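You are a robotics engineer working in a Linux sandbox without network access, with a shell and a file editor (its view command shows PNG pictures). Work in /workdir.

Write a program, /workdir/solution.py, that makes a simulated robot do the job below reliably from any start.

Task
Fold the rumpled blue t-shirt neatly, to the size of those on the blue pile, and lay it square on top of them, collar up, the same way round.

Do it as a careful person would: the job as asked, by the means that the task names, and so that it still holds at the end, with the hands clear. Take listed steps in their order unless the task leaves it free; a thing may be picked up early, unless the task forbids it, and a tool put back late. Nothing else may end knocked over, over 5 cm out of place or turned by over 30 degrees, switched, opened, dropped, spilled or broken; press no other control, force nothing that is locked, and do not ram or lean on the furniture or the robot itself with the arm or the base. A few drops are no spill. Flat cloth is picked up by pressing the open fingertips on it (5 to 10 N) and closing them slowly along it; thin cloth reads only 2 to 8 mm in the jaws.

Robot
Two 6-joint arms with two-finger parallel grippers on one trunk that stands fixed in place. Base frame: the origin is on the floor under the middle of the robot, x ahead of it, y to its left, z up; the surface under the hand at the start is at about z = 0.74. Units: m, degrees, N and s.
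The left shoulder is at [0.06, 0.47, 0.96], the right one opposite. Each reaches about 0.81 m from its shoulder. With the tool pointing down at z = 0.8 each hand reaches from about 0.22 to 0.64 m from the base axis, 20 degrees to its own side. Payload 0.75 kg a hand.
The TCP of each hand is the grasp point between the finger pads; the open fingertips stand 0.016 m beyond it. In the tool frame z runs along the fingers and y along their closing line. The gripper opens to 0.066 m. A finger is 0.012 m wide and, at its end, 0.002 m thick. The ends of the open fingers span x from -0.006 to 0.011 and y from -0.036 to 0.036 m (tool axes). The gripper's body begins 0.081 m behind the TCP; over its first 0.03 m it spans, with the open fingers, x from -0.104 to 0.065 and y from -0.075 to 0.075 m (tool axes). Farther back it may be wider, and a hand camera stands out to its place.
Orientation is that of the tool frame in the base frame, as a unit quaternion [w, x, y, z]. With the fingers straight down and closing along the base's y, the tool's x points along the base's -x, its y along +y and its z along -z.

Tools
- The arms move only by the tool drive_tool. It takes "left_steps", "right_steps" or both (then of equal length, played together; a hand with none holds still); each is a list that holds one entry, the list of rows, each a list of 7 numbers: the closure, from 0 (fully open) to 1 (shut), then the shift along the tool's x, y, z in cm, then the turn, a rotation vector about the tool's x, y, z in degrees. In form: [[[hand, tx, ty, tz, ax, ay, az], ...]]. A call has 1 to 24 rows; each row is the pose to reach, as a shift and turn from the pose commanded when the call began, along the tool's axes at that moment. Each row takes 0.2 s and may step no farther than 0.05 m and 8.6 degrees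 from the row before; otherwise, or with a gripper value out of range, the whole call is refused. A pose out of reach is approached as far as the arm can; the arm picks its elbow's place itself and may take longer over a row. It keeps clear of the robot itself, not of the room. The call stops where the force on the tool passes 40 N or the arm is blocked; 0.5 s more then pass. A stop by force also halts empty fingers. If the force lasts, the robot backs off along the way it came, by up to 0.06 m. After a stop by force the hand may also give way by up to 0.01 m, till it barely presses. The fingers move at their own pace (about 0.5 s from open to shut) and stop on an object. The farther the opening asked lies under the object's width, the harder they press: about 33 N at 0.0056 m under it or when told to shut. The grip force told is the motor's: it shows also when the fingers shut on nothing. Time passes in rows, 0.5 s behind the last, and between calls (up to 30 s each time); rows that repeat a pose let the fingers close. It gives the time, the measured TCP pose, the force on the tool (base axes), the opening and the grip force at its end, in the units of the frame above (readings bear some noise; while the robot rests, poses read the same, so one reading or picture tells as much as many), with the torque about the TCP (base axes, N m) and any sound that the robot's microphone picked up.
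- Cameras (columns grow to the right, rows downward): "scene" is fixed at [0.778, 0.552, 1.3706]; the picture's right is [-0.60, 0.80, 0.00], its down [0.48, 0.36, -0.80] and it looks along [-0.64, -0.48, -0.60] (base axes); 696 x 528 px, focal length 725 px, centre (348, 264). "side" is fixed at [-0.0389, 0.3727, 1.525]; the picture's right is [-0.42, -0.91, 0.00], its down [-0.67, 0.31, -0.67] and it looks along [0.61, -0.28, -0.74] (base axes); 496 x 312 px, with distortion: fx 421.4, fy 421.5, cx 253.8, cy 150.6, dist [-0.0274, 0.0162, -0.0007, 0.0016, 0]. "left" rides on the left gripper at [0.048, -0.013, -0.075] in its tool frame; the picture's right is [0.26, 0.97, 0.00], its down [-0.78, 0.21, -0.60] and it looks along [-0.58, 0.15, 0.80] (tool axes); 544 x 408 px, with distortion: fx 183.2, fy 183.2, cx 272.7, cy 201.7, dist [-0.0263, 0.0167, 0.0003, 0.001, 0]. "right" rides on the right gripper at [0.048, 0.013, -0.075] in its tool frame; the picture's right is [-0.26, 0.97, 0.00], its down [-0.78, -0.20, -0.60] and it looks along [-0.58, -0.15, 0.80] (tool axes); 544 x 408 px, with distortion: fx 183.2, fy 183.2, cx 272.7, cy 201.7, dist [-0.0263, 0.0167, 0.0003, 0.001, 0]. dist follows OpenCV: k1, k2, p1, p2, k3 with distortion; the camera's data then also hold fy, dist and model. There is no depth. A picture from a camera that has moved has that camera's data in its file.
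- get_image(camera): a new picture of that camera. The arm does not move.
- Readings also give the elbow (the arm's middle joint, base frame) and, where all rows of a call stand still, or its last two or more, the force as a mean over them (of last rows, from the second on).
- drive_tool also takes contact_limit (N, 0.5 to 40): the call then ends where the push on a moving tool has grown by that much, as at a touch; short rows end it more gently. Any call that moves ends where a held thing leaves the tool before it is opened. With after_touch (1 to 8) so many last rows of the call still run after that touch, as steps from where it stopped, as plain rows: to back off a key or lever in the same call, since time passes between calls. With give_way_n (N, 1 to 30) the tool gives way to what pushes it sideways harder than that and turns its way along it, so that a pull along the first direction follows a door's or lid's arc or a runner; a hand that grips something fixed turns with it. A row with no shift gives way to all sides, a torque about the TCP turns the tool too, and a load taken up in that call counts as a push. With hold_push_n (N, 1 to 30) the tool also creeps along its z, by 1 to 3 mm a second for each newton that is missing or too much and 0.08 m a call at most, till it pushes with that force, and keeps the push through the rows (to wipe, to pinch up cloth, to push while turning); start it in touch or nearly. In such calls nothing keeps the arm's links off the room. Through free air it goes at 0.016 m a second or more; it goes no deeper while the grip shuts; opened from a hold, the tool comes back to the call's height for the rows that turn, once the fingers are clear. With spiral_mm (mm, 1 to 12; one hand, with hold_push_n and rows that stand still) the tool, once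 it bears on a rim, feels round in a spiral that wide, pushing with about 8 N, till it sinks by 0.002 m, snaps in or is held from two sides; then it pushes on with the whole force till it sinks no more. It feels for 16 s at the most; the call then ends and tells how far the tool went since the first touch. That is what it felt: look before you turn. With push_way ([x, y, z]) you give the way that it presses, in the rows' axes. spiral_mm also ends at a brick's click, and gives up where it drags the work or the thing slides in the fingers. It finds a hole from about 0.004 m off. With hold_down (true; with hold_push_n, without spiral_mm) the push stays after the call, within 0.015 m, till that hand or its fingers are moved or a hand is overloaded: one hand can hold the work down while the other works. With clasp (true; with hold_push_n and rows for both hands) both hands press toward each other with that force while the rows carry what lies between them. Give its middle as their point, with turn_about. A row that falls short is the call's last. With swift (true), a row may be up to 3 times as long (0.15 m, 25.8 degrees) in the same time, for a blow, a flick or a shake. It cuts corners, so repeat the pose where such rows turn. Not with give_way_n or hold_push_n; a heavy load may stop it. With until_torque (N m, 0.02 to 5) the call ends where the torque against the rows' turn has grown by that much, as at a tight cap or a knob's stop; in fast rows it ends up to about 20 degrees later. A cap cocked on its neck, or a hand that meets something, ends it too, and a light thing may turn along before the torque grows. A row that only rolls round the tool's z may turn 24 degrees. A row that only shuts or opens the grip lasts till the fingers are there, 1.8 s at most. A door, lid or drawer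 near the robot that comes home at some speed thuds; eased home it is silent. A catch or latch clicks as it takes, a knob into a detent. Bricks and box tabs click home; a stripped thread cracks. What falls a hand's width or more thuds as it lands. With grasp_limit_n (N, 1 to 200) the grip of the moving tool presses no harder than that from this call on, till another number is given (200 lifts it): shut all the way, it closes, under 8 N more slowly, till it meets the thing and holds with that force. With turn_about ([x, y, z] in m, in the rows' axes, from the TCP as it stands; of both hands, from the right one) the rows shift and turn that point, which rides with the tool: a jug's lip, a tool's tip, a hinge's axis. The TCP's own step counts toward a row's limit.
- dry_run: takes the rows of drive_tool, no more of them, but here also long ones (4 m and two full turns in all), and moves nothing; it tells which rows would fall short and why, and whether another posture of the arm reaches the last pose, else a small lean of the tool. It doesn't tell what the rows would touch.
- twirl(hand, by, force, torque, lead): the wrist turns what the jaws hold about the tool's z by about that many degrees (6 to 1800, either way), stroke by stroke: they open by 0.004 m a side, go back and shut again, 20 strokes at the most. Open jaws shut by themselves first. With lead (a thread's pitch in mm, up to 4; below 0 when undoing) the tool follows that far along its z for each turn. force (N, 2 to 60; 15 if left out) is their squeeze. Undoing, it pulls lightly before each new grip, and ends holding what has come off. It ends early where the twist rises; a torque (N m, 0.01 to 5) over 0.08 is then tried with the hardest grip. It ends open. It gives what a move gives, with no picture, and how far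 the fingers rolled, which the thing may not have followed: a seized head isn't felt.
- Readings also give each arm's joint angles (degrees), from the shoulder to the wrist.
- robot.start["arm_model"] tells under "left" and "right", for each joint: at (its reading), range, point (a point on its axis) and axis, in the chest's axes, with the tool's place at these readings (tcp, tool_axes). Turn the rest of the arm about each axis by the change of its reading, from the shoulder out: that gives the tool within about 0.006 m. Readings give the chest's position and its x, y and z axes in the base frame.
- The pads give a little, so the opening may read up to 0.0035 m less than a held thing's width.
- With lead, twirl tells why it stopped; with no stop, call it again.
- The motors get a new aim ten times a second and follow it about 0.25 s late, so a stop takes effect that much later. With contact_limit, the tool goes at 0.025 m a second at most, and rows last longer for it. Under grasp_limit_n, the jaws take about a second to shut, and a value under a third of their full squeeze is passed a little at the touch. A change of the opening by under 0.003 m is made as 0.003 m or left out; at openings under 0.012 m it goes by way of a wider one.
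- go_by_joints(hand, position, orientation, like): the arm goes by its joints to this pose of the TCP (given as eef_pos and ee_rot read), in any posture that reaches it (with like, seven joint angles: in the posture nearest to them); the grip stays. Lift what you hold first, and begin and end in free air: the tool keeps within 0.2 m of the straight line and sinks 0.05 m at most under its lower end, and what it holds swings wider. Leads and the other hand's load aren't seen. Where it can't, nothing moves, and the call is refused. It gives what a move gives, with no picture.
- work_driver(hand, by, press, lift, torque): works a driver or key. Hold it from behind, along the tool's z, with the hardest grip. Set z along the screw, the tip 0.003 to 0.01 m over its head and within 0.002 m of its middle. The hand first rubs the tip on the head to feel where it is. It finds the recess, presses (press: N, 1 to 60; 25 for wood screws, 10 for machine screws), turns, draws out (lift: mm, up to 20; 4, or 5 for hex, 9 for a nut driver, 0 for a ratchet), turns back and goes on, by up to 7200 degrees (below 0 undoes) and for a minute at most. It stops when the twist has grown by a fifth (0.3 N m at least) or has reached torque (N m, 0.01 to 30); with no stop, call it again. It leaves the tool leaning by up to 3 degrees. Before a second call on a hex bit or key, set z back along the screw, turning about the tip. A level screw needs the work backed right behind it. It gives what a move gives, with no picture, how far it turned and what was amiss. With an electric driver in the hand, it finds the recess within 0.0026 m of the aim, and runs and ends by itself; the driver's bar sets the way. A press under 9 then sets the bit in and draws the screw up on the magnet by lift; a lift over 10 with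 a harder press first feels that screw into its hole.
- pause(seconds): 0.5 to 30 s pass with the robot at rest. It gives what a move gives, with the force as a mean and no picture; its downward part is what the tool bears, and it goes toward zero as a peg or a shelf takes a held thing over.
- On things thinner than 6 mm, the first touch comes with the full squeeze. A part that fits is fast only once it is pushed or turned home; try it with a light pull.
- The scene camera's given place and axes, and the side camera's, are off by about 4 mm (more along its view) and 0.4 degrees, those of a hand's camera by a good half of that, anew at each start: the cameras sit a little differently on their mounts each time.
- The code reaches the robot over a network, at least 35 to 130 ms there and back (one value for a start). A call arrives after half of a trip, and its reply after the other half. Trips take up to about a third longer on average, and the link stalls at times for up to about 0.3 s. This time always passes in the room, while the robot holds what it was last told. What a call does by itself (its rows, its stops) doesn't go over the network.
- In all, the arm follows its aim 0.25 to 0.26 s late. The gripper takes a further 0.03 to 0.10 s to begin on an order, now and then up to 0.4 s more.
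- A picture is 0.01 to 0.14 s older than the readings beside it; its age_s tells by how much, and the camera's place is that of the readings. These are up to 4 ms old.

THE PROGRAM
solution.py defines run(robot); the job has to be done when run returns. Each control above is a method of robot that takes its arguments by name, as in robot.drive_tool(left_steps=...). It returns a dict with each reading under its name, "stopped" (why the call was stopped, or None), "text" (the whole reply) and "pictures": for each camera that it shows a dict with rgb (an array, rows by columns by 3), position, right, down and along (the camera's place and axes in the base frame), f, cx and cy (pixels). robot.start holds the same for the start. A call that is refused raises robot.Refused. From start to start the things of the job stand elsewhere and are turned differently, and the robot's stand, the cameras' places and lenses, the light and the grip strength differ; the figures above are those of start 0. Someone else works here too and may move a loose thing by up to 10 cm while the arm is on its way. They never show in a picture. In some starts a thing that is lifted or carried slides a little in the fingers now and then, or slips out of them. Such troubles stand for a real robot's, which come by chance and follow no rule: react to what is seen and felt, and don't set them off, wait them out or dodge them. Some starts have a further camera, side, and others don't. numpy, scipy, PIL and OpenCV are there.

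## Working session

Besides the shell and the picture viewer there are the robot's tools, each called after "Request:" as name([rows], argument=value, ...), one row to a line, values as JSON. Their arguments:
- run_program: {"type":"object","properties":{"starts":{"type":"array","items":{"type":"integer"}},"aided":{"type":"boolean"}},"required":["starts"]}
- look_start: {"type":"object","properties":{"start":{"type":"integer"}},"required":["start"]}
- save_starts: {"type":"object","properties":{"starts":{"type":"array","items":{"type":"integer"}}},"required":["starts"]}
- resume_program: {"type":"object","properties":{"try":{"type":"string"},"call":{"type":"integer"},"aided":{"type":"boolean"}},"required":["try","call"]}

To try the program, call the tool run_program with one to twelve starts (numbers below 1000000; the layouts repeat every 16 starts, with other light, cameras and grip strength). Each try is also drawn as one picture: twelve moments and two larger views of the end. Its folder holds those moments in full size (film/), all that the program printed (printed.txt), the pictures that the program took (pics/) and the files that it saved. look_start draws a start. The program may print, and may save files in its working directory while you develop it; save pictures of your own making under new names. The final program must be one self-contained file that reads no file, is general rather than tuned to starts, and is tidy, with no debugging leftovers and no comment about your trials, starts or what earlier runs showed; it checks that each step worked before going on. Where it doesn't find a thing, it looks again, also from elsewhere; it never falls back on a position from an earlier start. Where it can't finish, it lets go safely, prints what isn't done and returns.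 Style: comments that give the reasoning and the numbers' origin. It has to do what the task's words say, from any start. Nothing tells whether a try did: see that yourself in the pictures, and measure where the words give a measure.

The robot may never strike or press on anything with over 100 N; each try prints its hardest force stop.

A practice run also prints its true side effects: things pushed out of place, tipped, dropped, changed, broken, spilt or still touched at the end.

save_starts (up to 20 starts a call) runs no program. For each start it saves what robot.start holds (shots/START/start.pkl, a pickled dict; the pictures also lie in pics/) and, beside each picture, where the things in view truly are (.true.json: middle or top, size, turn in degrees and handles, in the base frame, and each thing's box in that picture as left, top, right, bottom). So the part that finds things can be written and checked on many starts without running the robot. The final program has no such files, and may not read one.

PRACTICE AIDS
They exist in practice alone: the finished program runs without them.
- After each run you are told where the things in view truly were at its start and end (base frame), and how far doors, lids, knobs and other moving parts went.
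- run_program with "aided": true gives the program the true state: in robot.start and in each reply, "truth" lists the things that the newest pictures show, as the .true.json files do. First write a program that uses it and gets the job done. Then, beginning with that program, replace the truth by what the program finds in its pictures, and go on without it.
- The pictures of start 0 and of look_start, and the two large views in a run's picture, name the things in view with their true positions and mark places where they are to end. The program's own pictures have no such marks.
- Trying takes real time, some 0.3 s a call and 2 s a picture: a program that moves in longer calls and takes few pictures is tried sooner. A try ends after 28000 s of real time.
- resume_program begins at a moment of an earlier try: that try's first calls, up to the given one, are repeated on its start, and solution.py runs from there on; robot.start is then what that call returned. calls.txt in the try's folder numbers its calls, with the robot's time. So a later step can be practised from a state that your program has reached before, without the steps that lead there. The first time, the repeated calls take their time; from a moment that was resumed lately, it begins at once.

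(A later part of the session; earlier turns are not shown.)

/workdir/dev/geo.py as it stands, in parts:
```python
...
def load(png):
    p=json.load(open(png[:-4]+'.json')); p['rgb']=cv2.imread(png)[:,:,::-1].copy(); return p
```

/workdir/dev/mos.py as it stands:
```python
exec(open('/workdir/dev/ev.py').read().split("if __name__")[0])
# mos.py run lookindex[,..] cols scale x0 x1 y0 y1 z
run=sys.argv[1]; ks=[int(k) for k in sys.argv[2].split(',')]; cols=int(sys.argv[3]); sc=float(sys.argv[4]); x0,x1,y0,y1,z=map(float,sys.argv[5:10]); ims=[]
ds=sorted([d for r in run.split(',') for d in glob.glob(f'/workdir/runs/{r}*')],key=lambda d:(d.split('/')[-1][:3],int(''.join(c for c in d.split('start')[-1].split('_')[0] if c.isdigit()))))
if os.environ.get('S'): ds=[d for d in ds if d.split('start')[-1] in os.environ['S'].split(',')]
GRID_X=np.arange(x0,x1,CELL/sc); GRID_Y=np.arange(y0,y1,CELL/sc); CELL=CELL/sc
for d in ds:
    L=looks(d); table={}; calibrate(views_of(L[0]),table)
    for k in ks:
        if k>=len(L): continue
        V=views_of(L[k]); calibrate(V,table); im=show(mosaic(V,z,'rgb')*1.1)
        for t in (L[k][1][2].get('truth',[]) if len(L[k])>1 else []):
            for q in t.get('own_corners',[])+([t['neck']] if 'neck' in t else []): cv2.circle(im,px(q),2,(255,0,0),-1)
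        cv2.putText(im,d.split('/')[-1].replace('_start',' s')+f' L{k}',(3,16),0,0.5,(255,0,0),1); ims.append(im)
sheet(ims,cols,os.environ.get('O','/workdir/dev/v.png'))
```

View /workdir/dev/v.png

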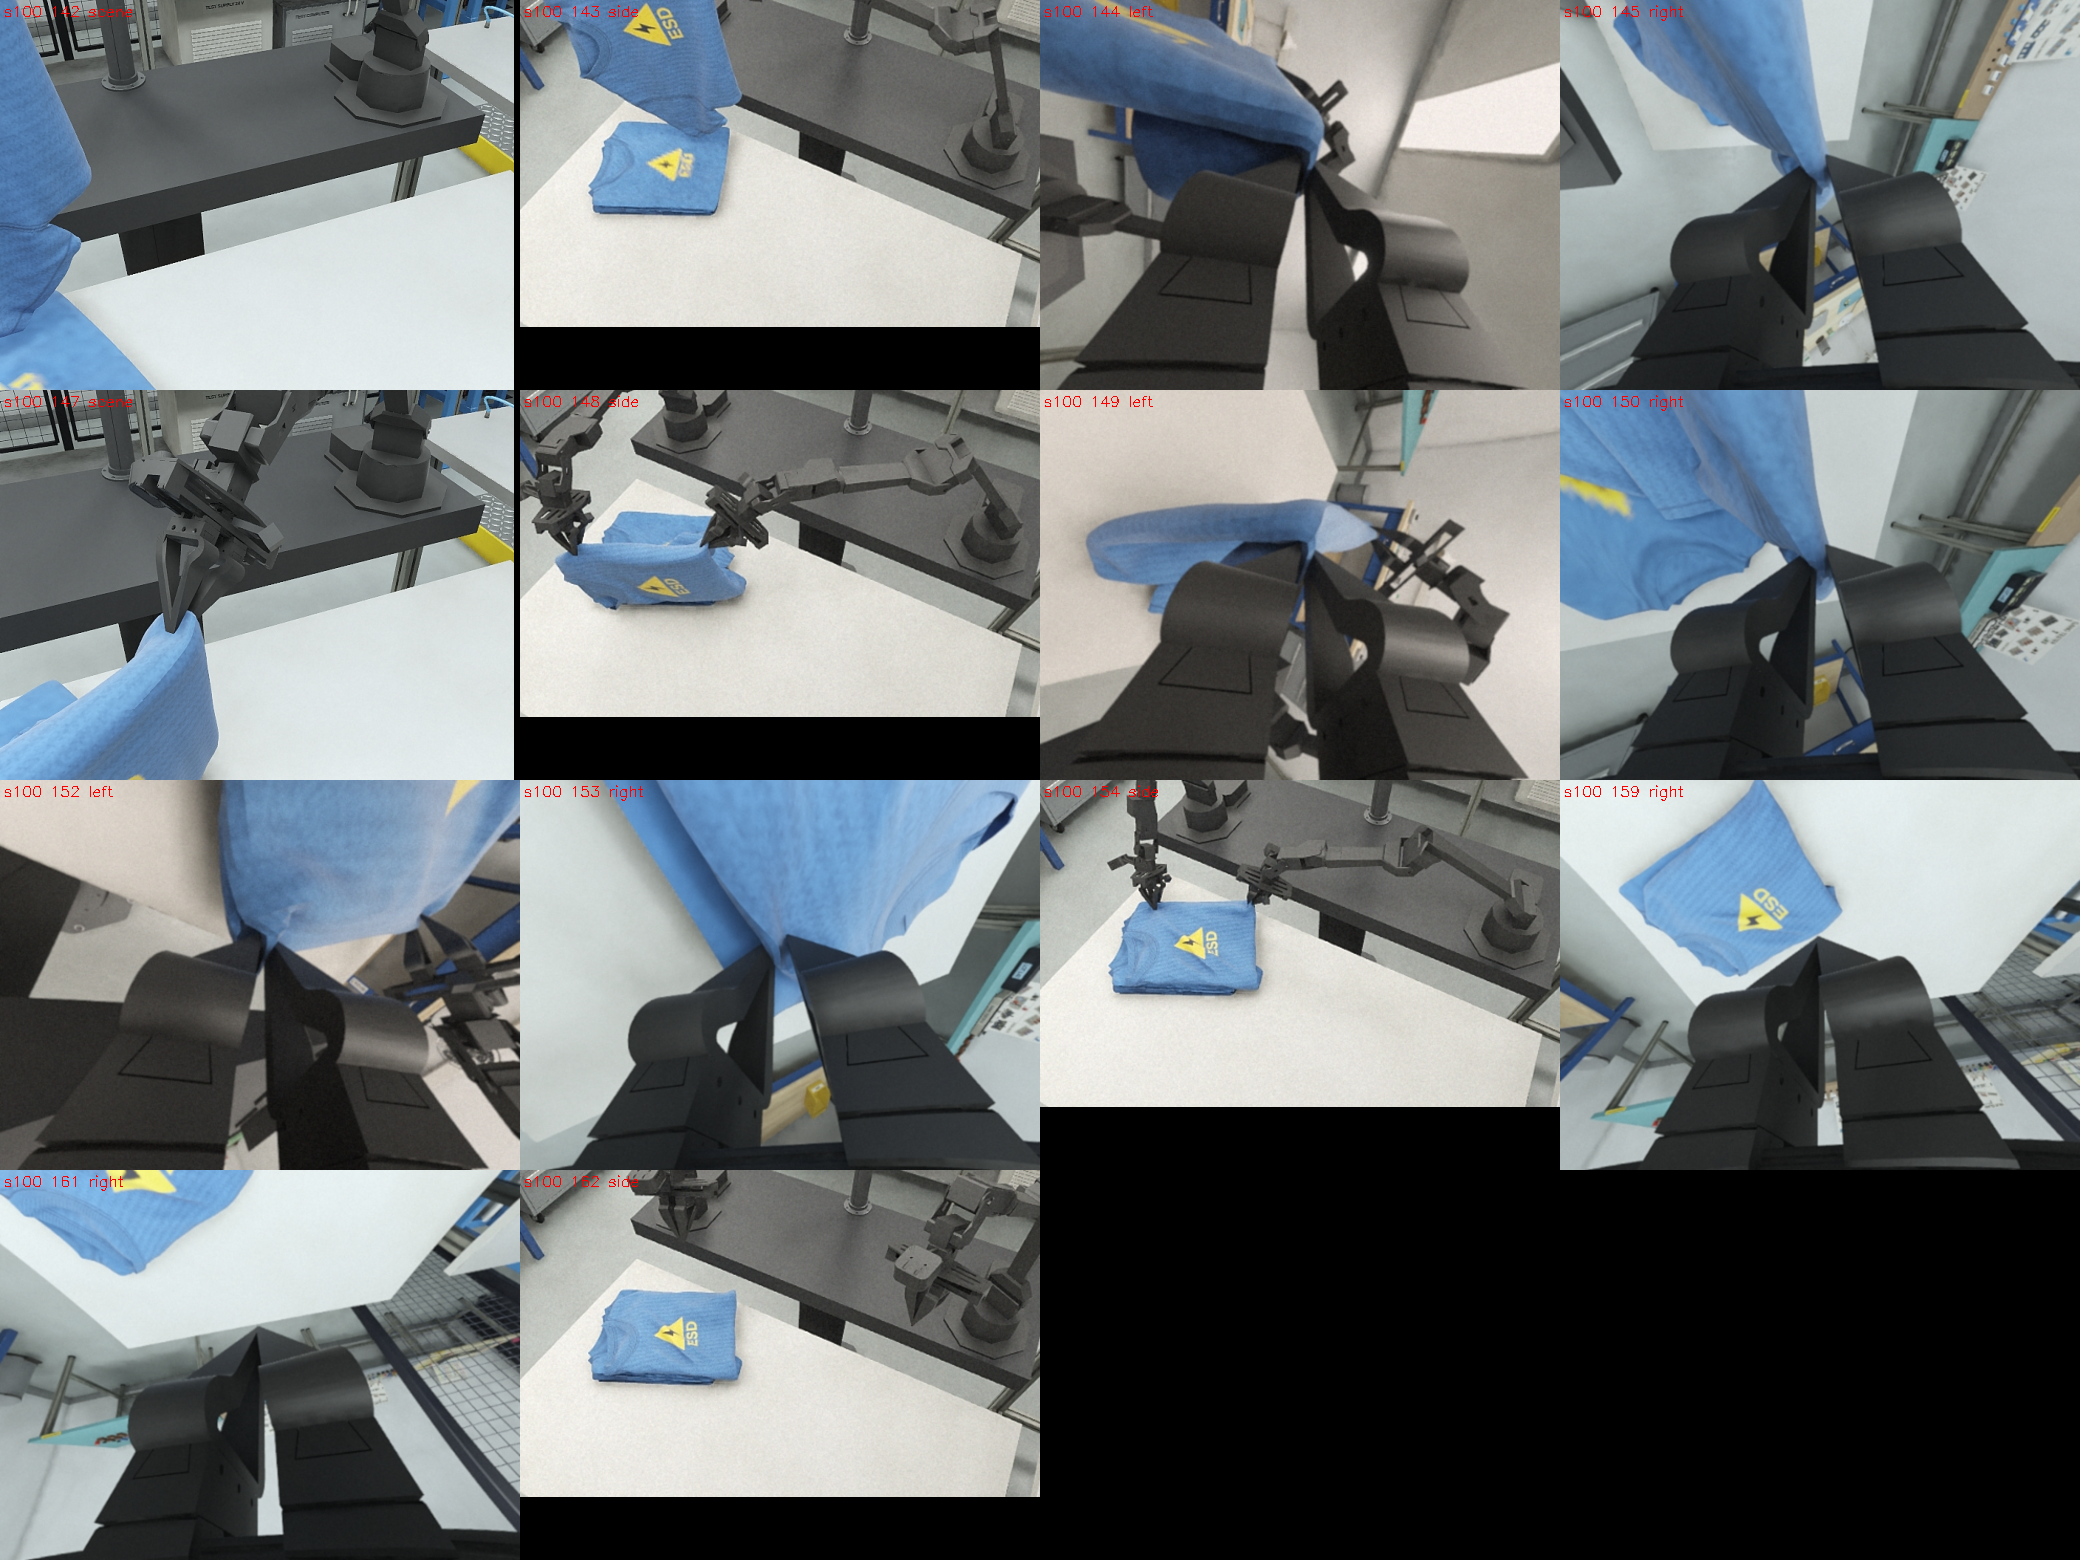

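```bash
cd /workdir; S=106 python dev/mos.py 013 3 1 4 0.26 0.66 -0.14 0.48 0.744; cat > dev/hang.py <<'E'
import sys,glob,pickle,numpy as np
from scipy.spatial.transform import Rotation as Rot
np.set_printoptions(precision=3,suppress=True,linewidth=200)
def tip(r,h):
    q=r[h+'_ee_rot']; R=Rot.from_quat([q[1],q[2],q[3],q[0]]).as_matrix(); return np.array(r[h+'_eef_pos'])+0.016*R[:,2]
for d in sorted(glob.glob('/workdir/runs/01[123]*')):
    L=pickle.load(open(d+'/log.pkl','rb')); prev=None
    for n,name,r,c in L:
        if 'left_eef_pos' in r: prev=r
        if name=='pic scene' and tip(prev,'left')[2]>1.3 and tip(prev,'right')[2]>1.3 and tip(prev,'right')[1]<-0.03:
            t=[t for t in r.get('truth',[]) if t['name']=='blue t-shirt']
            if not t: continue
            t=t[0]; C=np.array(t['own_corners']); N=np.array(t['neck']); l,rr=tip(prev,'left'),tip(prev,'right'); hem=C[:2].mean(0)
            print(d[-12:],n,'L',l,'R',rr,'span %.3f'%np.linalg.norm(l-rr),'hem z',C[:2,2],'hemtilt %.1f'%np.degrees(np.arcsin((C[1,2]-C[0,2])/0.5)),'axis %.1f'%np.degrees(np.arctan2(N[1]-hem[1],N[2]-hem[2])),'neck',N-l,'Rend %.3f Lend %.3f'%(np.linalg.norm(C[2]-rr),np.linalg.norm(C[3]-l))); break
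E
python dev/hang.py
```

```text
s/011_start8 121 L [0.551 0.512 1.47 ] R [ 0.493 -0.04   1.368] span 0.564 hem z [0.756 0.746] hemtilt -1.1 axis -90.8 neck [-0.069 -0.577 -0.728] Rend 0.626 Lend 0.851
s/012_start0 27 L [0.535 0.407 1.391] R [ 0.533 -0.093  1.381] span 0.500 hem z [0.794 0.812] hemtilt 2.1 axis 5.0 neck [-0.058 -0.195 -0.111] Rend 0.031 Lend 0.119
/012_start11 26 L [0.49  0.393 1.392] R [ 0.511 -0.062  1.359] span 0.457 hem z [0.804 0.801] hemtilt -0.3 axis 1.6 neck [-0.058 -0.193 -0.17 ] Rend 0.035 Lend 0.101
/012_start14 27 L [0.554 0.37  1.389] R [ 0.557 -0.105  1.378] span 0.476 hem z [0.783 0.835] hemtilt 6.0 axis 9.1 neck [-0.055 -0.168 -0.09 ] Rend 0.029 Lend 0.147
/012_start15 26 L [0.495 0.4   1.386] R [ 0.505 -0.069  1.357] span 0.470 hem z [0.776 0.79 ] hemtilt 1.6 axis 4.3 neck [-0.035 -0.18  -0.107] Rend 0.055 Lend 0.157
s/012_start2 26 L [0.497 0.408 1.39 ] R [ 0.508 -0.085  1.361] span 0.493 hem z [0.808 0.804] hemtilt -0.5 axis 3.0 neck [-0.053 -0.197 -0.126] Rend 0.025 Lend 0.104
s/012_start3 27 L [0.537 0.396 1.387] R [ 0.53  -0.078  1.384] span 0.475 hem z [0.783 0.837] hemtilt 6.2 axis 8.4 neck [-0.046 -0.187 -0.083] Rend 0.046 Lend 0.146
s/012_start4 26 L [0.491 0.402 1.387] R [ 0.512 -0.061  1.356] span 0.465 hem z [0.769 0.833] hemtilt 7.4 axis 9.1 neck [-0.051 -0.167 -0.088] Rend 0.024 Lend 0.166
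s/012_start5 27 L [0.526 0.412 1.394] R [ 0.531 -0.089  1.381] span 0.501 hem z [0.797 0.842] hemtilt 5.2 axis 8.3 neck [-0.053 -0.208 -0.12 ] Rend 0.028 Lend 0.121
s/012_start6 26 L [0.489 0.416 1.388] R [ 0.507 -0.076  1.36 ] span 0.492 hem z [0.804 0.789] hemtilt -1.7 axis -0.1 neck [-0.05  -0.224 -0.122] Rend 0.065 Lend 0.090
s/012_start7 27 L [0.535 0.392 1.388] R [ 0.536 -0.074  1.377] span 0.466 hem z [0.788 0.825] hemtilt 4.2 axis 6.7 neck [-0.062 -0.175 -0.118] Rend 0.032 Lend 0.133
s/012_start8 26 L [0.499 0.397 1.39 ] R [ 0.509 -0.064  1.358] span 0.462 hem z [0.783 0.791] hemtilt 0.9 axis 6.1 neck [-0.064 -0.161 -0.127] Rend 0.036 Lend 0.147
s/012_start9 27 L [0.528 0.415 1.39 ] R [ 0.53  -0.09   1.388] span 0.505 hem z [0.782 0.832] hemtilt 5.7 axis 8.5 neck [-0.049 -0.212 -0.072] Rend 0.031 Lend 0.139
013_start100 27 L [0.581 0.426 1.381] R [ 0.583 -0.103  1.377] span 0.529 hem z [0.791 0.842] hemtilt 5.9 axis 8.5 neck [-0.056 -0.221 -0.029] Rend 0.038 Lend 0.137
013_start106 27 L [0.624 0.424 1.385] R [ 0.629 -0.093  1.378] span 0.518 hem z [0.788 0.817] hemtilt 3.3 axis 6.2 neck [-0.047 -0.212 -0.088] Rend 0.044 Lend 0.116
013_start108 28 L [0.624 0.413 1.378] R [ 0.619 -0.084  1.369] span 0.496 hem z [0.742 0.82 ] hemtilt 9.0 axis 16.1 neck [-0.017 -0.112 -0.003] Rend 0.047 Lend 0.254
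013_start109 28 L [0.635 0.425 1.383] R [ 0.63  -0.092  1.378] span 0.518 hem z [0.791 0.842] hemtilt 5.9 axis 8.2 neck [-0.04  -0.208 -0.039] Rend 0.036 Lend 0.136
013_start112 28 L [0.589 0.414 1.385] R [ 0.586 -0.091  1.377] span 0.505 hem z [0.857 0.888] hemtilt 3.6 axis 17.0 neck [-0.061  0.047 -0.156] Rend 0.568 Lend 0.371
/013_start97 28 L [0.633 0.426 1.38 ] R [ 0.635 -0.098  1.378] span 0.525 hem z [0.755 0.82 ] hemtilt 7.5 axis -12.5 neck [ 0.064 -0.552 -0.26 ] Rend 0.038 Lend 0.793
```

View /workdir/dev/v.png

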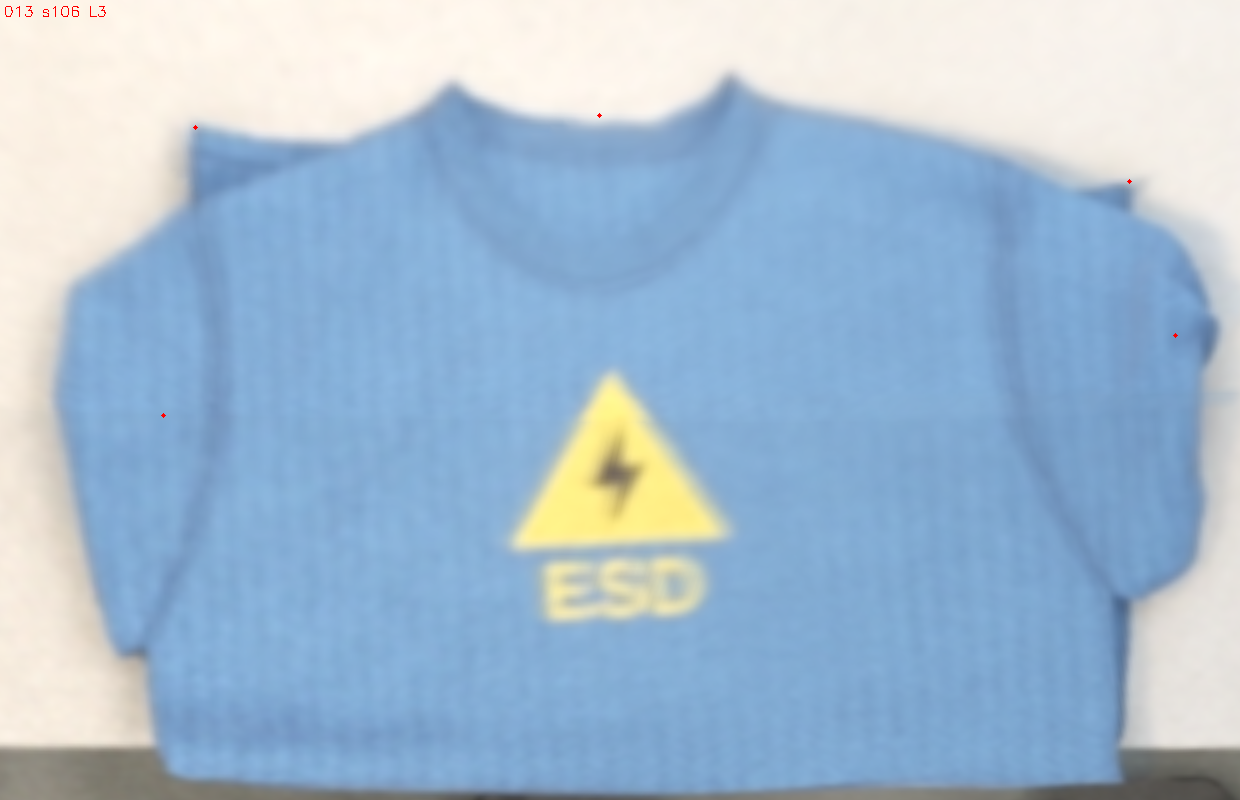

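```bash
cd /workdir; python - <<'E'
import glob,pickle,collections,re
seen=collections.Counter(); ex={}
for d in sorted(glob.glob('runs/01[0123]*')):
    for n,name,r,c in pickle.load(open(d+'/log.pkl','rb')):
        if r.get('stopped'):
            k=(name,re.sub(r'[\d.]+','#',r['stopped'])); seen[k]+=1; ex[k]=(d,n,r['left_gripper_width'],r['right_gripper_width'])
        for key,v in r.items():
            if ' hand' in key:
                k=(name,re.sub(r'[\d.]+','#',key+' => '+str(v))); seen[k]+=1; ex[k]=(d,n)
for k,v in seen.items(): print(v,k,ex[k])
L=pickle.load(open('runs/013_start100/log.pkl','rb'))
print(L[42][2]['text']); print(L[43][2]['text']); print(L[105][2]['text']); print([k for k in L[10][2]]); print(L[10][2]['text'])
E
python - <<'E'
import pickle,numpy as np
from scipy.spatial.transform import Rotation as R
L=pickle.load(open('/workdir/runs/013_start100/log.pkl','rb'))
for n,name,r,c in L:
    if name=='look' or name=='over':
        print(n,name,[np.degrees(R.from_matrix(R.from_quat(np.roll(r[h+'_ee_rot'],-1)).as_matrix()@c[h][1].T).as_rotvec()).round(1) for h in('left','right')],end='; ')
E
```

```text
13 ('move', 'left hand out of reach, approached as far as the arm can => row # (row #: joint # at its end (# is at the shoulder); short by # m and # degrees)') ('runs/011_start9', 66)
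11 ('move*', 'left hand out of reach, approached as far as the arm can => row # (row #: joint # at its end (# is at the shoulder); short by # m and # degrees)') ('runs/011_start9', 67)
7 ('s-down', 'stopped in row # (left hand): the force on the tool passed its limit at # N (the readings are from after the stop); the commanded pose is now the measured one') ('runs/011_start8', 55, 0.0661, 0.0)
7 ('s-down', 'stopped in row # (left hand) => the force on the tool passed its limit at # N (the readings are from after the stop); the commanded pose is now the measured one') ('runs/011_start8', 55)
15 ('s-slide', 'stopped in row # (left hand): the force on the tool passed its limit at # N (the readings are from after the stop); the commanded pose is now the measured one') ('runs/011_start9', 53, 0.0661, 0.0)
15 ('s-slide', 'stopped in row # (left hand) => the force on the tool passed its limit at # N (the readings are from after the stop); the commanded pose is now the measured one') ('runs/011_start9', 53)
7 ('s-over', 'left hand out of reach, approached as far as the arm can => row # (row #: joint # at its end (# is at the shoulder); short by # m and # degrees)') ('runs/011_start9', 107)
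7 ('s-over*', 'left hand out of reach, approached as far as the arm can => row # (row #: joint # at its end (# is at the shoulder); short by # m and # degrees)') ('runs/011_start9', 108)
8 ('s-down', 'left hand out of reach, approached as far as the arm can => row # (row #: joint # at its end (# is at the shoulder); short by # m and # degrees)') ('runs/011_start9', 109)
8 ('s-down*', 'left hand out of reach, approached as far as the arm can => row # (row #: joint # at its end (# is at the shoulder); short by # m and # degrees)') ('runs/011_start9', 110)
3 ('s-slide', 'left hand out of reach, approached as far as the arm can => row # (row #: joint # at its end (# is at the shoulder); short by # m and # degrees)') ('runs/011_start8', 109)
3 ('s-slide*', 'left hand out of reach, approached as far as the arm can => row # (row #: joint # at its end (# is at the shoulder); short by # m and # degrees)') ('runs/011_start8', 110)
3 ('release', 'left hand out of reach, approached as far as the arm can => row # (row #: joint # at its end (# is at the shoulder); short by # m and # degrees)') ('runs/011_start9', 64)
3 ('release*', 'left hand out of reach, approached as far as the arm can => row # (row #: joint # at its end (# is at the shoulder); short by # m and # degrees)') ('runs/011_start9', 65)
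4 ('look', 'left hand out of reach, approached as far as the arm can => row # (row #: joint # at its end (# is at the shoulder); short by # m and # degrees)') ('runs/011_start9', 68)
4 ('look*', 'left hand out of reach, approached as far as the arm can => row # (row #: joint # at its end (# is at the shoulder); short by # m and # degrees)') ('runs/011_start9', 69)
14 ('look', 'left hand out of reach, approached as far as the arm can => row # (row #: joint #, # at its end (# is at the shoulder); short by # m and # degrees)') ('runs/011_start9', 102)
14 ('look*', 'left hand out of reach, approached as far as the arm can => row # (row #: joint #, # at its end (# is at the shoulder); short by # m and # degrees)') ('runs/011_start9', 103)
2 ('over', 'right hand out of reach, approached as far as the arm can => row # (row #: joint # at its end (# is at the shoulder); short by # m and # degrees)') ('runs/013_start108', 100)
2 ('over*', 'right hand out of reach, approached as far as the arm can => row # (row #: joint # at its end (# is at the shoulder); short by # m and # degrees)') ('runs/013_start108', 101)
6 ('down', 'right hand out of reach, approached as far as the arm can => row # (row #: joint # at its end (# is at the shoulder); short by # m and # degrees)') ('runs/013_start108', 102)
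6 ('down*', 'right hand out of reach, approached as far as the arm can => row # (row #: joint # at its end (# is at the shoulder); short by # m and # degrees)') ('runs/013_start108', 103)
1 ('shut', 'stopped in row # (right hand): the force on the tool passed its limit at # N (the readings are from after the stop); the commanded pose is now the measured one') ('runs/011_start4', 28, 0.0257, 0.0451)
1 ('shut', 'stopped in row # (right hand) => the force on the tool passed its limit at # N (the readings are from after the stop); the commanded pose is now the measured one') ('runs/011_start4', 28)
3 ('move', 'right hand out of reach, approached as far as the arm can => row # (row #: joint # at its end (# is at the shoulder); short by # m and # degrees)') ('runs/013_start108', 111)
2 ('move*', 'right hand out of reach, approached as far as the arm can => row # (row #: joint # at its end (# is at the shoulder); short by # m and # degrees)') ('runs/011_start6', 52)
4 ('look', "right hand out of reach, approached as far as the arm can => row # (row #: the arm can't take that pose from this posture; short by # m and # degrees)") ('runs/011_start4', 73)
4 ('look*', "right hand out of reach, approached as far as the arm can => row # (row #: the arm can't take that pose from this posture; short by # m and # degrees)") ('runs/011_start4', 74)
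1 ('move', "left hand out of reach, approached as far as the arm can => row # (row #: the arm can't take that pose from this posture; short by # m and # degrees)") ('runs/011_start4', 60)
1 ('move', 'stopped in row # (left hand): the arm was blocked (hand on the other arm); the commanded pose is now the measured one') ('runs/011_start4', 64, 0.0022, 0.0)
1 ('move', 'stopped in row # (left hand) => the arm was blocked (hand on the other arm); the commanded pose is now the measured one') ('runs/011_start4', 64)
1 ('push over', 'right hand out of reach, approached as far as the arm can => row # (row #: joint # at its end (# is at the shoulder); short by # m and # degrees)') ('runs/011_start4', 77)
1 ('push over*', 'right hand out of reach, approached as far as the arm can => row # (row #: joint # at its end (# is at the shoulder); short by # m and # degrees)') ('runs/011_start4', 78)
1 ('push', 'right hand out of reach, approached as far as the arm can => row # (row #: joint # at its end (# is at the shoulder); short by # m and # degrees)') ('runs/011_start4', 79)
1 ('push*', 'right hand out of reach, approached as far as the arm can => row # (row #: joint # at its end (# is at the shoulder); short by # m and # degrees)') ('runs/011_start4', 80)
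1 ('shut', 'stopped in row # (right hand): the held thing left the tool; the commanded pose is now the measured one') ('runs/011_start5', 45, 0.0, 0.0198)
1 ('shut', 'stopped in row # (right hand) => the held thing left the tool; the commanded pose is now the measured one') ('runs/011_start5', 45)
1 ('s-over', "left hand out of reach, approached as far as the arm can => row # (row #: the arm can't take that pose from this posture; short by # m and # degrees)") ('runs/011_start9', 49)
1 ('s-over*', "left hand out of reach, approached as far as the arm can => row # (row #: the arm can't take that pose from this posture; short by # m and # degrees)") ('runs/011_start9', 50)
1 ('undo', "right hand out of reach, approached as far as the arm can => row # (row #: the arm can't take that pose from this posture; short by # m and # degrees)") ('runs/012_start0', 104)
5 ('down', 'left hand out of reach, approached as far as the arm can => row # (row #: the arm would meet the other arm; short by # m and # degrees)') ('runs/012_start7', 121)
5 ('down*', 'left hand out of reach, approached as far as the arm can => row # (row #: the arm would meet the other arm; short by # m and # degrees)') ('runs/012_start7', 122)
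5 ('shut', "left hand out of reach, approached as far as the arm can => row # (row #: the arm would meet the robot's body; short by # m and # degrees)") ('runs/013_start100', 109)
4 ('shut', 'stopped in row # (left hand): the held thing left the tool; the commanded pose is now the measured one') ('runs/013_start100', 43, 0.0212, 0.0229)
4 ('shut', 'stopped in row # (left hand) => the held thing left the tool; the commanded pose is now the measured one') ('runs/013_start100', 43)
2 ('over', 'left hand out of reach, approached as far as the arm can => row # (row #: the arm would meet the other arm; short by # m and # degrees)') ('runs/012_start4', 93)
2 ('over*', 'left hand out of reach, approached as far as the arm can => row # (row #: the arm would meet the other arm; short by # m and # degrees)') ('runs/012_start4', 94)
1 ('move', 'stopped in row # (left hand): the arm was blocked (arm near the other arm); the commanded pose is now the measured one') ('runs/012_start14', 118, 0.0, 0.0067)
2 ('move', 'left hand out of reach, approached as far as the arm can => row # (row #: the arm would meet the other arm; short by # m and # degrees)') ('runs/012_start4', 99)
3 ('move', 'right hand out of reach, approached as far as the arm can => row # (row #: the arm would meet the other arm; short by # m and # degrees)') ('runs/012_start7', 125)
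1 ('move', 'stopped in row # (left hand) => the arm was blocked (arm near the other arm); the commanded pose is now the measured one') ('runs/012_start14', 118)
7 ('shut', 'right hand out of reach, approached as far as the arm can => row # (row #: joint # at its end (# is at the shoulder); short by # m and # degrees)') ('runs/012_start8', 129)
1 ('release', "right hand out of reach, approached as far as the arm can => row # (row #: the arm can't take that pose from this posture; short by # m and # degrees)") ('runs/012_start15', 126)
1 ('move', 'stopped in row # (right hand): the force on the tool passed its limit at # N (the readings are from after the stop); the commanded pose is now the measured one') ('runs/012_start2', 122, 0.0, 0.0036)
1 ('move', 'stopped in row # (right hand) => the force on the tool passed its limit at # N (the readings are from after the stop); the commanded pose is now the measured one') ('runs/012_start2', 122)
1 ('move*', 'right hand out of reach, approached as far as the arm can => row # (row #: the arm would meet the other arm; short by # m and # degrees)') ('runs/012_start4', 100)
1 ('undo', 'stopped in row # (right hand): the held thing left the tool; the commanded pose is now the measured one') ('runs/012_start7', 113, 0.066, 0.0118)
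1 ('undo', 'stopped in row # (right hand) => the held thing left the tool; the commanded pose is now the measured one') ('runs/012_start7', 113)
1 ('down', "left hand out of reach, approached as far as the arm can => row # (row #: the arm would meet the robot's body; short by # m and # degrees)") ('runs/013_start100', 106)
1 ('down*', "left hand out of reach, approached as far as the arm can => row # (row #: the arm would meet the robot's body; short by # m and # degrees)") ('runs/013_start100', 107)
1 ('move*', 'right hand out of reach, approached as far as the arm can => row # (row #: the arm is stretched; short by # m and # degrees)') ('runs/013_start108', 112)
1 ('move', 'right hand out of reach, approached as far as the arm can => row # (row #: the arm is stretched; short by # m and # degrees)') ('runs/013_start108', 117)
2 ('move', 'left hand out of reach, approached as far as the arm can => row # (row #: the arm is stretched; short by # m and # degrees)') ('runs/013_start108', 125)
1 ('move*', 'left hand out of reach, approached as far as the arm can => row # (row #: the arm is stretched; short by # m and # degrees)') ('runs/013_start108', 120)
1 ('move*', 'stopped in row # (left hand): the held thing left the tool; the commanded pose is now the measured one') ('runs/013_start108', 126, 0.0, 0.0)
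1 ('move*', 'stopped in row # (left hand) => the held thing left the tool; the commanded pose is now the measured one') ('runs/013_start108', 126)
1 ('move', 'stopped in row # (right hand): the held thing left the tool; the commanded pose is now the measured one') ('runs/013_start112', 12, 0.0033, 0.0)
1 ('move', 'stopped in row # (right hand) => the held thing left the tool; the commanded pose is now the measured one') ('runs/013_start112', 12)
1 ('move', 'stopped in row # (left hand): the held thing left the tool; the commanded pose is now the measured one') ('runs/013_start97', 26, 0.0006, 0.0022)
1 ('move', 'stopped in row # (left hand) => the held thing left the tool; the commanded pose is now the measured one') ('runs/013_start97', 26)
t: 76.4
left_eef_pos: [0.3411, 0.39, 0.7588]
left_ee_rot: [0.017, 0.712, 0.702, 0.006]
left_contact_force: [1.8, 0.9, 3.8]
left_mean force: [2.63, -1.04, 11.16]
left_torque: [0.12, 0.07, -0.02]
left_gripper_width: 0.0212
left_grasp_force: 2.0
left_joint angles: [15.7, 18.2, 0.0, 135.1, 0.7, 24.7, -75.8]
left_elbow: [0.2051, 0.429, 1.2259]
right_eef_pos: [0.3352, -0.028, 0.7578]
right_ee_rot: [0.014, -0.701, 0.713, 0.001]
right_contact_force: [-0.7, -0.1, 4.4]
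right_mean force: [-0.88, -2.84, 8.44]
right_torque: [0.08, -0.21, -0.01]
right_gripper_width: 0.0229
right_grasp_force: 0.1
right_joint angles: [58.2, 47.6, 0.0, 74.8, -0.5, 56.0, -30.7]
right_elbow: [0.1982, -0.2482, 1.118]
left joints allow a turn about the tool's z of: [100.0, -250.0]
right joints allow a turn about the tool's z of: [200.0, -140.0]
chest position: [-0.0002, -0.0002, 0.9601]
chest axes: [[1.0, 0.0, 0.0002], [0.0, 1.0, 0.0001], [-0.0002, -0.0001, 1.0]]
stopped in row 6 (left hand): the held thing left the tool; the commanded pose is now the measured one
t: 82.0
left_eef_pos: [0.3411, 0.3899, 0.7593]
left_ee_rot: [0.017, 0.711, 0.703, 0.005]
left_contact_force: [-2.4, 0.2, 3.6]
left_mean force: [-2.34, -0.05, 4.39]
left_torque: [0.01, -0.16, -0.02]
left_gripper_width: 0.0041
left_grasp_force: 33.2
left_joint angles: [15.7, 18.1, 0.0, 135.0, 0.9, 25.0, -75.9]
left_elbow: [0.204, 0.4302, 1.2269]
right_eef_pos: [0.3366, -0.0281, 0.7588]
right_ee_rot: [0.016, -0.702, 0.712, 0.0]
right_contact_force: [0.9, 0.7, 2.6]
right_mean force: [0.81, 1.32, 2.91]
right_torque: [-0.06, -0.06, 0.07]
right_gripper_width: 0.0052
right_grasp_force: 6.9
right_joint angles: [58.1, 47.5, 0.0, 74.8, -0.6, 56.0, -30.8]
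right_elbow: [0.198, -0.248, 1.1191]
left joints allow a turn about the tool's z of: [100.0, -250.0]
right joints allow a turn about the tool's z of: [200.0, -140.0]
chest position: [-0.0001, -0.0002, 0.9601]
chest axes: [[1.0, 0.0, 0.0001], [0.0, 1.0, 0.0001], [-0.0001, -0.0001, 1.0]]
t: 194.5
left_eef_pos: [0.257, 0.0208, 0.7653]
left_ee_rot: [0.092, 0.7, 0.705, -0.064]
left_contact_force: [0.1, 0.8, 4.1]
left_torque: [0.25, 0.07, -0.02]
left_gripper_width: 0.0449
left_grasp_force: 0.0
left_joint angles: [65.0, 36.8, 0.0, 96.1, 5.6, 34.7, -29.0]
left_elbow: [0.156, 0.264, 1.1641]
left hand out of reach, approached as far as the arm can: row 2 (row 2: the arm would meet the robot's body; short by 0.003 m and 0.0 degrees)
right_eef_pos: [0.5136, 0.0271, 0.7568]
right_ee_rot: [0.251, -0.235, 0.936, 0.076]
right_contact_force: [-5.7, -6.7, 10.6]
right_torque: [0.2, 0.03, 0.05]
right_gripper_width: 0.0081
right_grasp_force: 6.6
right_joint angles: [50.5, 64.6, 0.0, 46.0, -14.9, 41.5, 31.1]
right_elbow: [0.249, -0.2411, 1.035]
left joints allow a turn about the tool's z of: [0.0, 0.0]
chest position: [-0.0002, -0.0001, 0.9601]
chest axes: [[1.0, 0.0, 0.0002], [0.0, 1.0, 0.0], [-0.0002, 0.0, 1.0]]
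['stopped', 'text', 't', 'left_eef_pos', 'left_ee_rot', 'left_contact_force', 'left_mean force', 'left_torque', 'left_gripper_width', 'left_grasp_force', 'left_joint angles', 'left_elbow', 'right_eef_pos', 'right_ee_rot', 'right_contact_force', 'right_mean force', 'right_torque', 'right_gripper_width', 'right_grasp_force', 'right_joint angles', 'right_elbow', "left joints allow a turn about the tool's z of", "right joints allow a turn about the tool's z of", 'chest position', 'chest axes', 'truth']
t: 15.1
left_eef_pos: [0.4778, 0.4261, 0.7585]
left_ee_rot: [0.01, -0.136, 0.991, -0.012]
left_contact_force: [0.4, -4.4, 11.0]
left_mean force: [-0.06, -3.59, 10.42]
left_torque: [-0.12, 0.13, 0.0]
left_gripper_width: 0.0078
left_grasp_force: 4.7
left_joint angles: [5.5, 32.9, 0.0, 104.7, 1.6, 41.1, 19.9]
left_elbow: [0.2722, 0.45, 1.1802]
right_eef_pos: [0.4891, -0.0989, 0.7564]
right_ee_rot: [0.007, -0.05, 0.999, 0.014]
right_contact_force: [-5.4, -3.4, 9.1]
right_mean force: [-3.33, -1.64, 9.08]
right_torque: [0.28, -0.11, -0.06]
right_gripper_width: 0.0064
right_grasp_force: 3.8
right_joint angles: [40.6, 57.4, 0.0, 55.3, 0.9, 65.7, 34.4]
right_elbow: [0.276, -0.2851, 1.0721]
left joints allow a turn about the tool's z of: [190.0, -150.0]
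right joints allow a turn about the tool's z of: [140.0, -210.0]
chest position: [-0.0003, -0.0002, 0.9601]
chest axes: [[1.0, 0.0, 0.0003], [0.0, 1.0, 0.0002], [-0.0003, -0.0002, 1.0]]
1 look [array([0.5, 1.4, 0.3]), array([-1.2,  1.2, -0.3])]; 4 look [array([-0.4,  0.6,  0.1]), array([0.4, 0.2, 0.3])]; 7 over [array([-0.6, -0.7, -0.2]), array([ 0.6, -0.2,  0.2])]; 16 look [array([0.7, 1.5, 0.1]), array([0.1, 0.6, 0.2])]; 18 look [array([ 0.2,  0.2, -0. ]), array([0.2, 0.6, 0.2])]; 21 over [array([-0. , -0.7,  0.1]), array([0.2, 0.5, 0. ])]; 33 look [array([ 0.3,  1.1, -0.1]), array([-0.5,  0.5, -0.3])]; 36 look [array([-0.2,  0.4,  0.4]), array([ 0.5, -0. ,  0. ])]; 39 over [array([-0.7, -0.8,  0. ]), array([ 0.6, -0.5, -0.3])]; 53 look [array([-0.7, -1.9, -0.5]), array([ 0.5, -0.1,  0.2])]; 56 look [array([-0.6, -1.4,  0.2]), array([ 1.8, -0.9, -0.5])]; 62 look [array([-0. , -1.2, -0.2]), array([0.4, 0.2, 0.1])]; 64 look [array([-0.6, -1.2,  0.1]), array([ 1.7, -0.7, -0.1])]; 69 look [array([-0.4, -1.3, -0.2]), array([ 2. , -1.5,  0.2])]; 71 look [array([-0.6, -1.4,  0. ]), array([ 1.8, -1.1, -0.3])]; 76 look [array([-0.3, -1.1, -0.1]), array([ 0.1, -0.3,  0.1])]; 78 look [array([-0.5, -1.2,  0.1]), array([ 1.7, -1. ,  0.1])]; 83 look [array([-0.5, -1.3, -0.1]), array([ 0.1, -0.3,  0.1])]; 85 look [array([-0.8, -1. , -0.1]), array([ 1.7, -0.8, -0.1])]; 90 look [array([-0.4, -1.3, -0.1]), array([ 1.8, -1.3, -0.8])]; 92 look [array([-0.7, -1.1,  0. ]), array([ 1.7, -0.5, -0.1])]; 94 look [array([-0.4, -1.4, -0.1]), array([ 0.8, -1.1, -0.4])]; 97 look [array([-0.7, -1.3,  0.1]), array([ 1.6, -0.7, -0. ])]; 100 over [array([-0.8, -1.8,  0.1]), array([ 1.5, -1.3, -0.4])]; 105 over [array([-0.5, -2.1, -0.4]), array([ 2.8, -2.3, -0.1])]; 132 look [array([-0.5, -1.4, -0.1]),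 array([ 1.8, -1.2, -0.7])]; 134 look [array([-0.7, -1.2,  0. ]), array([ 1.8, -1.2, -0.4])]; 141 look [array([-0.3, -1.2, -0.2]), array([ 2. , -1.7, -0. ])]; 143 look [array([-0.9, -1.3,  0.1]), array([ 1.8, -0.8, -0.1])]; 149 look [array([-0.2, -1.3, -0.1]), array([ 0.3, -0.1,  0.1])]; 151 look [array([-0.7, -1.2,  0.1]), array([ 2. , -1.1, -0.5])]; 156 look [array([-0.1, -1.1, -0.1]), array([ 0.3,  0.2, -0.3])]; 158 look [array([-0.8, -1.1,  0.1]), array([ 1.7, -0.7, -0.5])]; 160 look [array([-0.4, -1.8, -0.3]), array([ 0.5, -0.9, -0.5])]; 163 look [array([-0.8, -1.3, -0.1]), array([ 1.7, -0.8, -0.1])]; 
```

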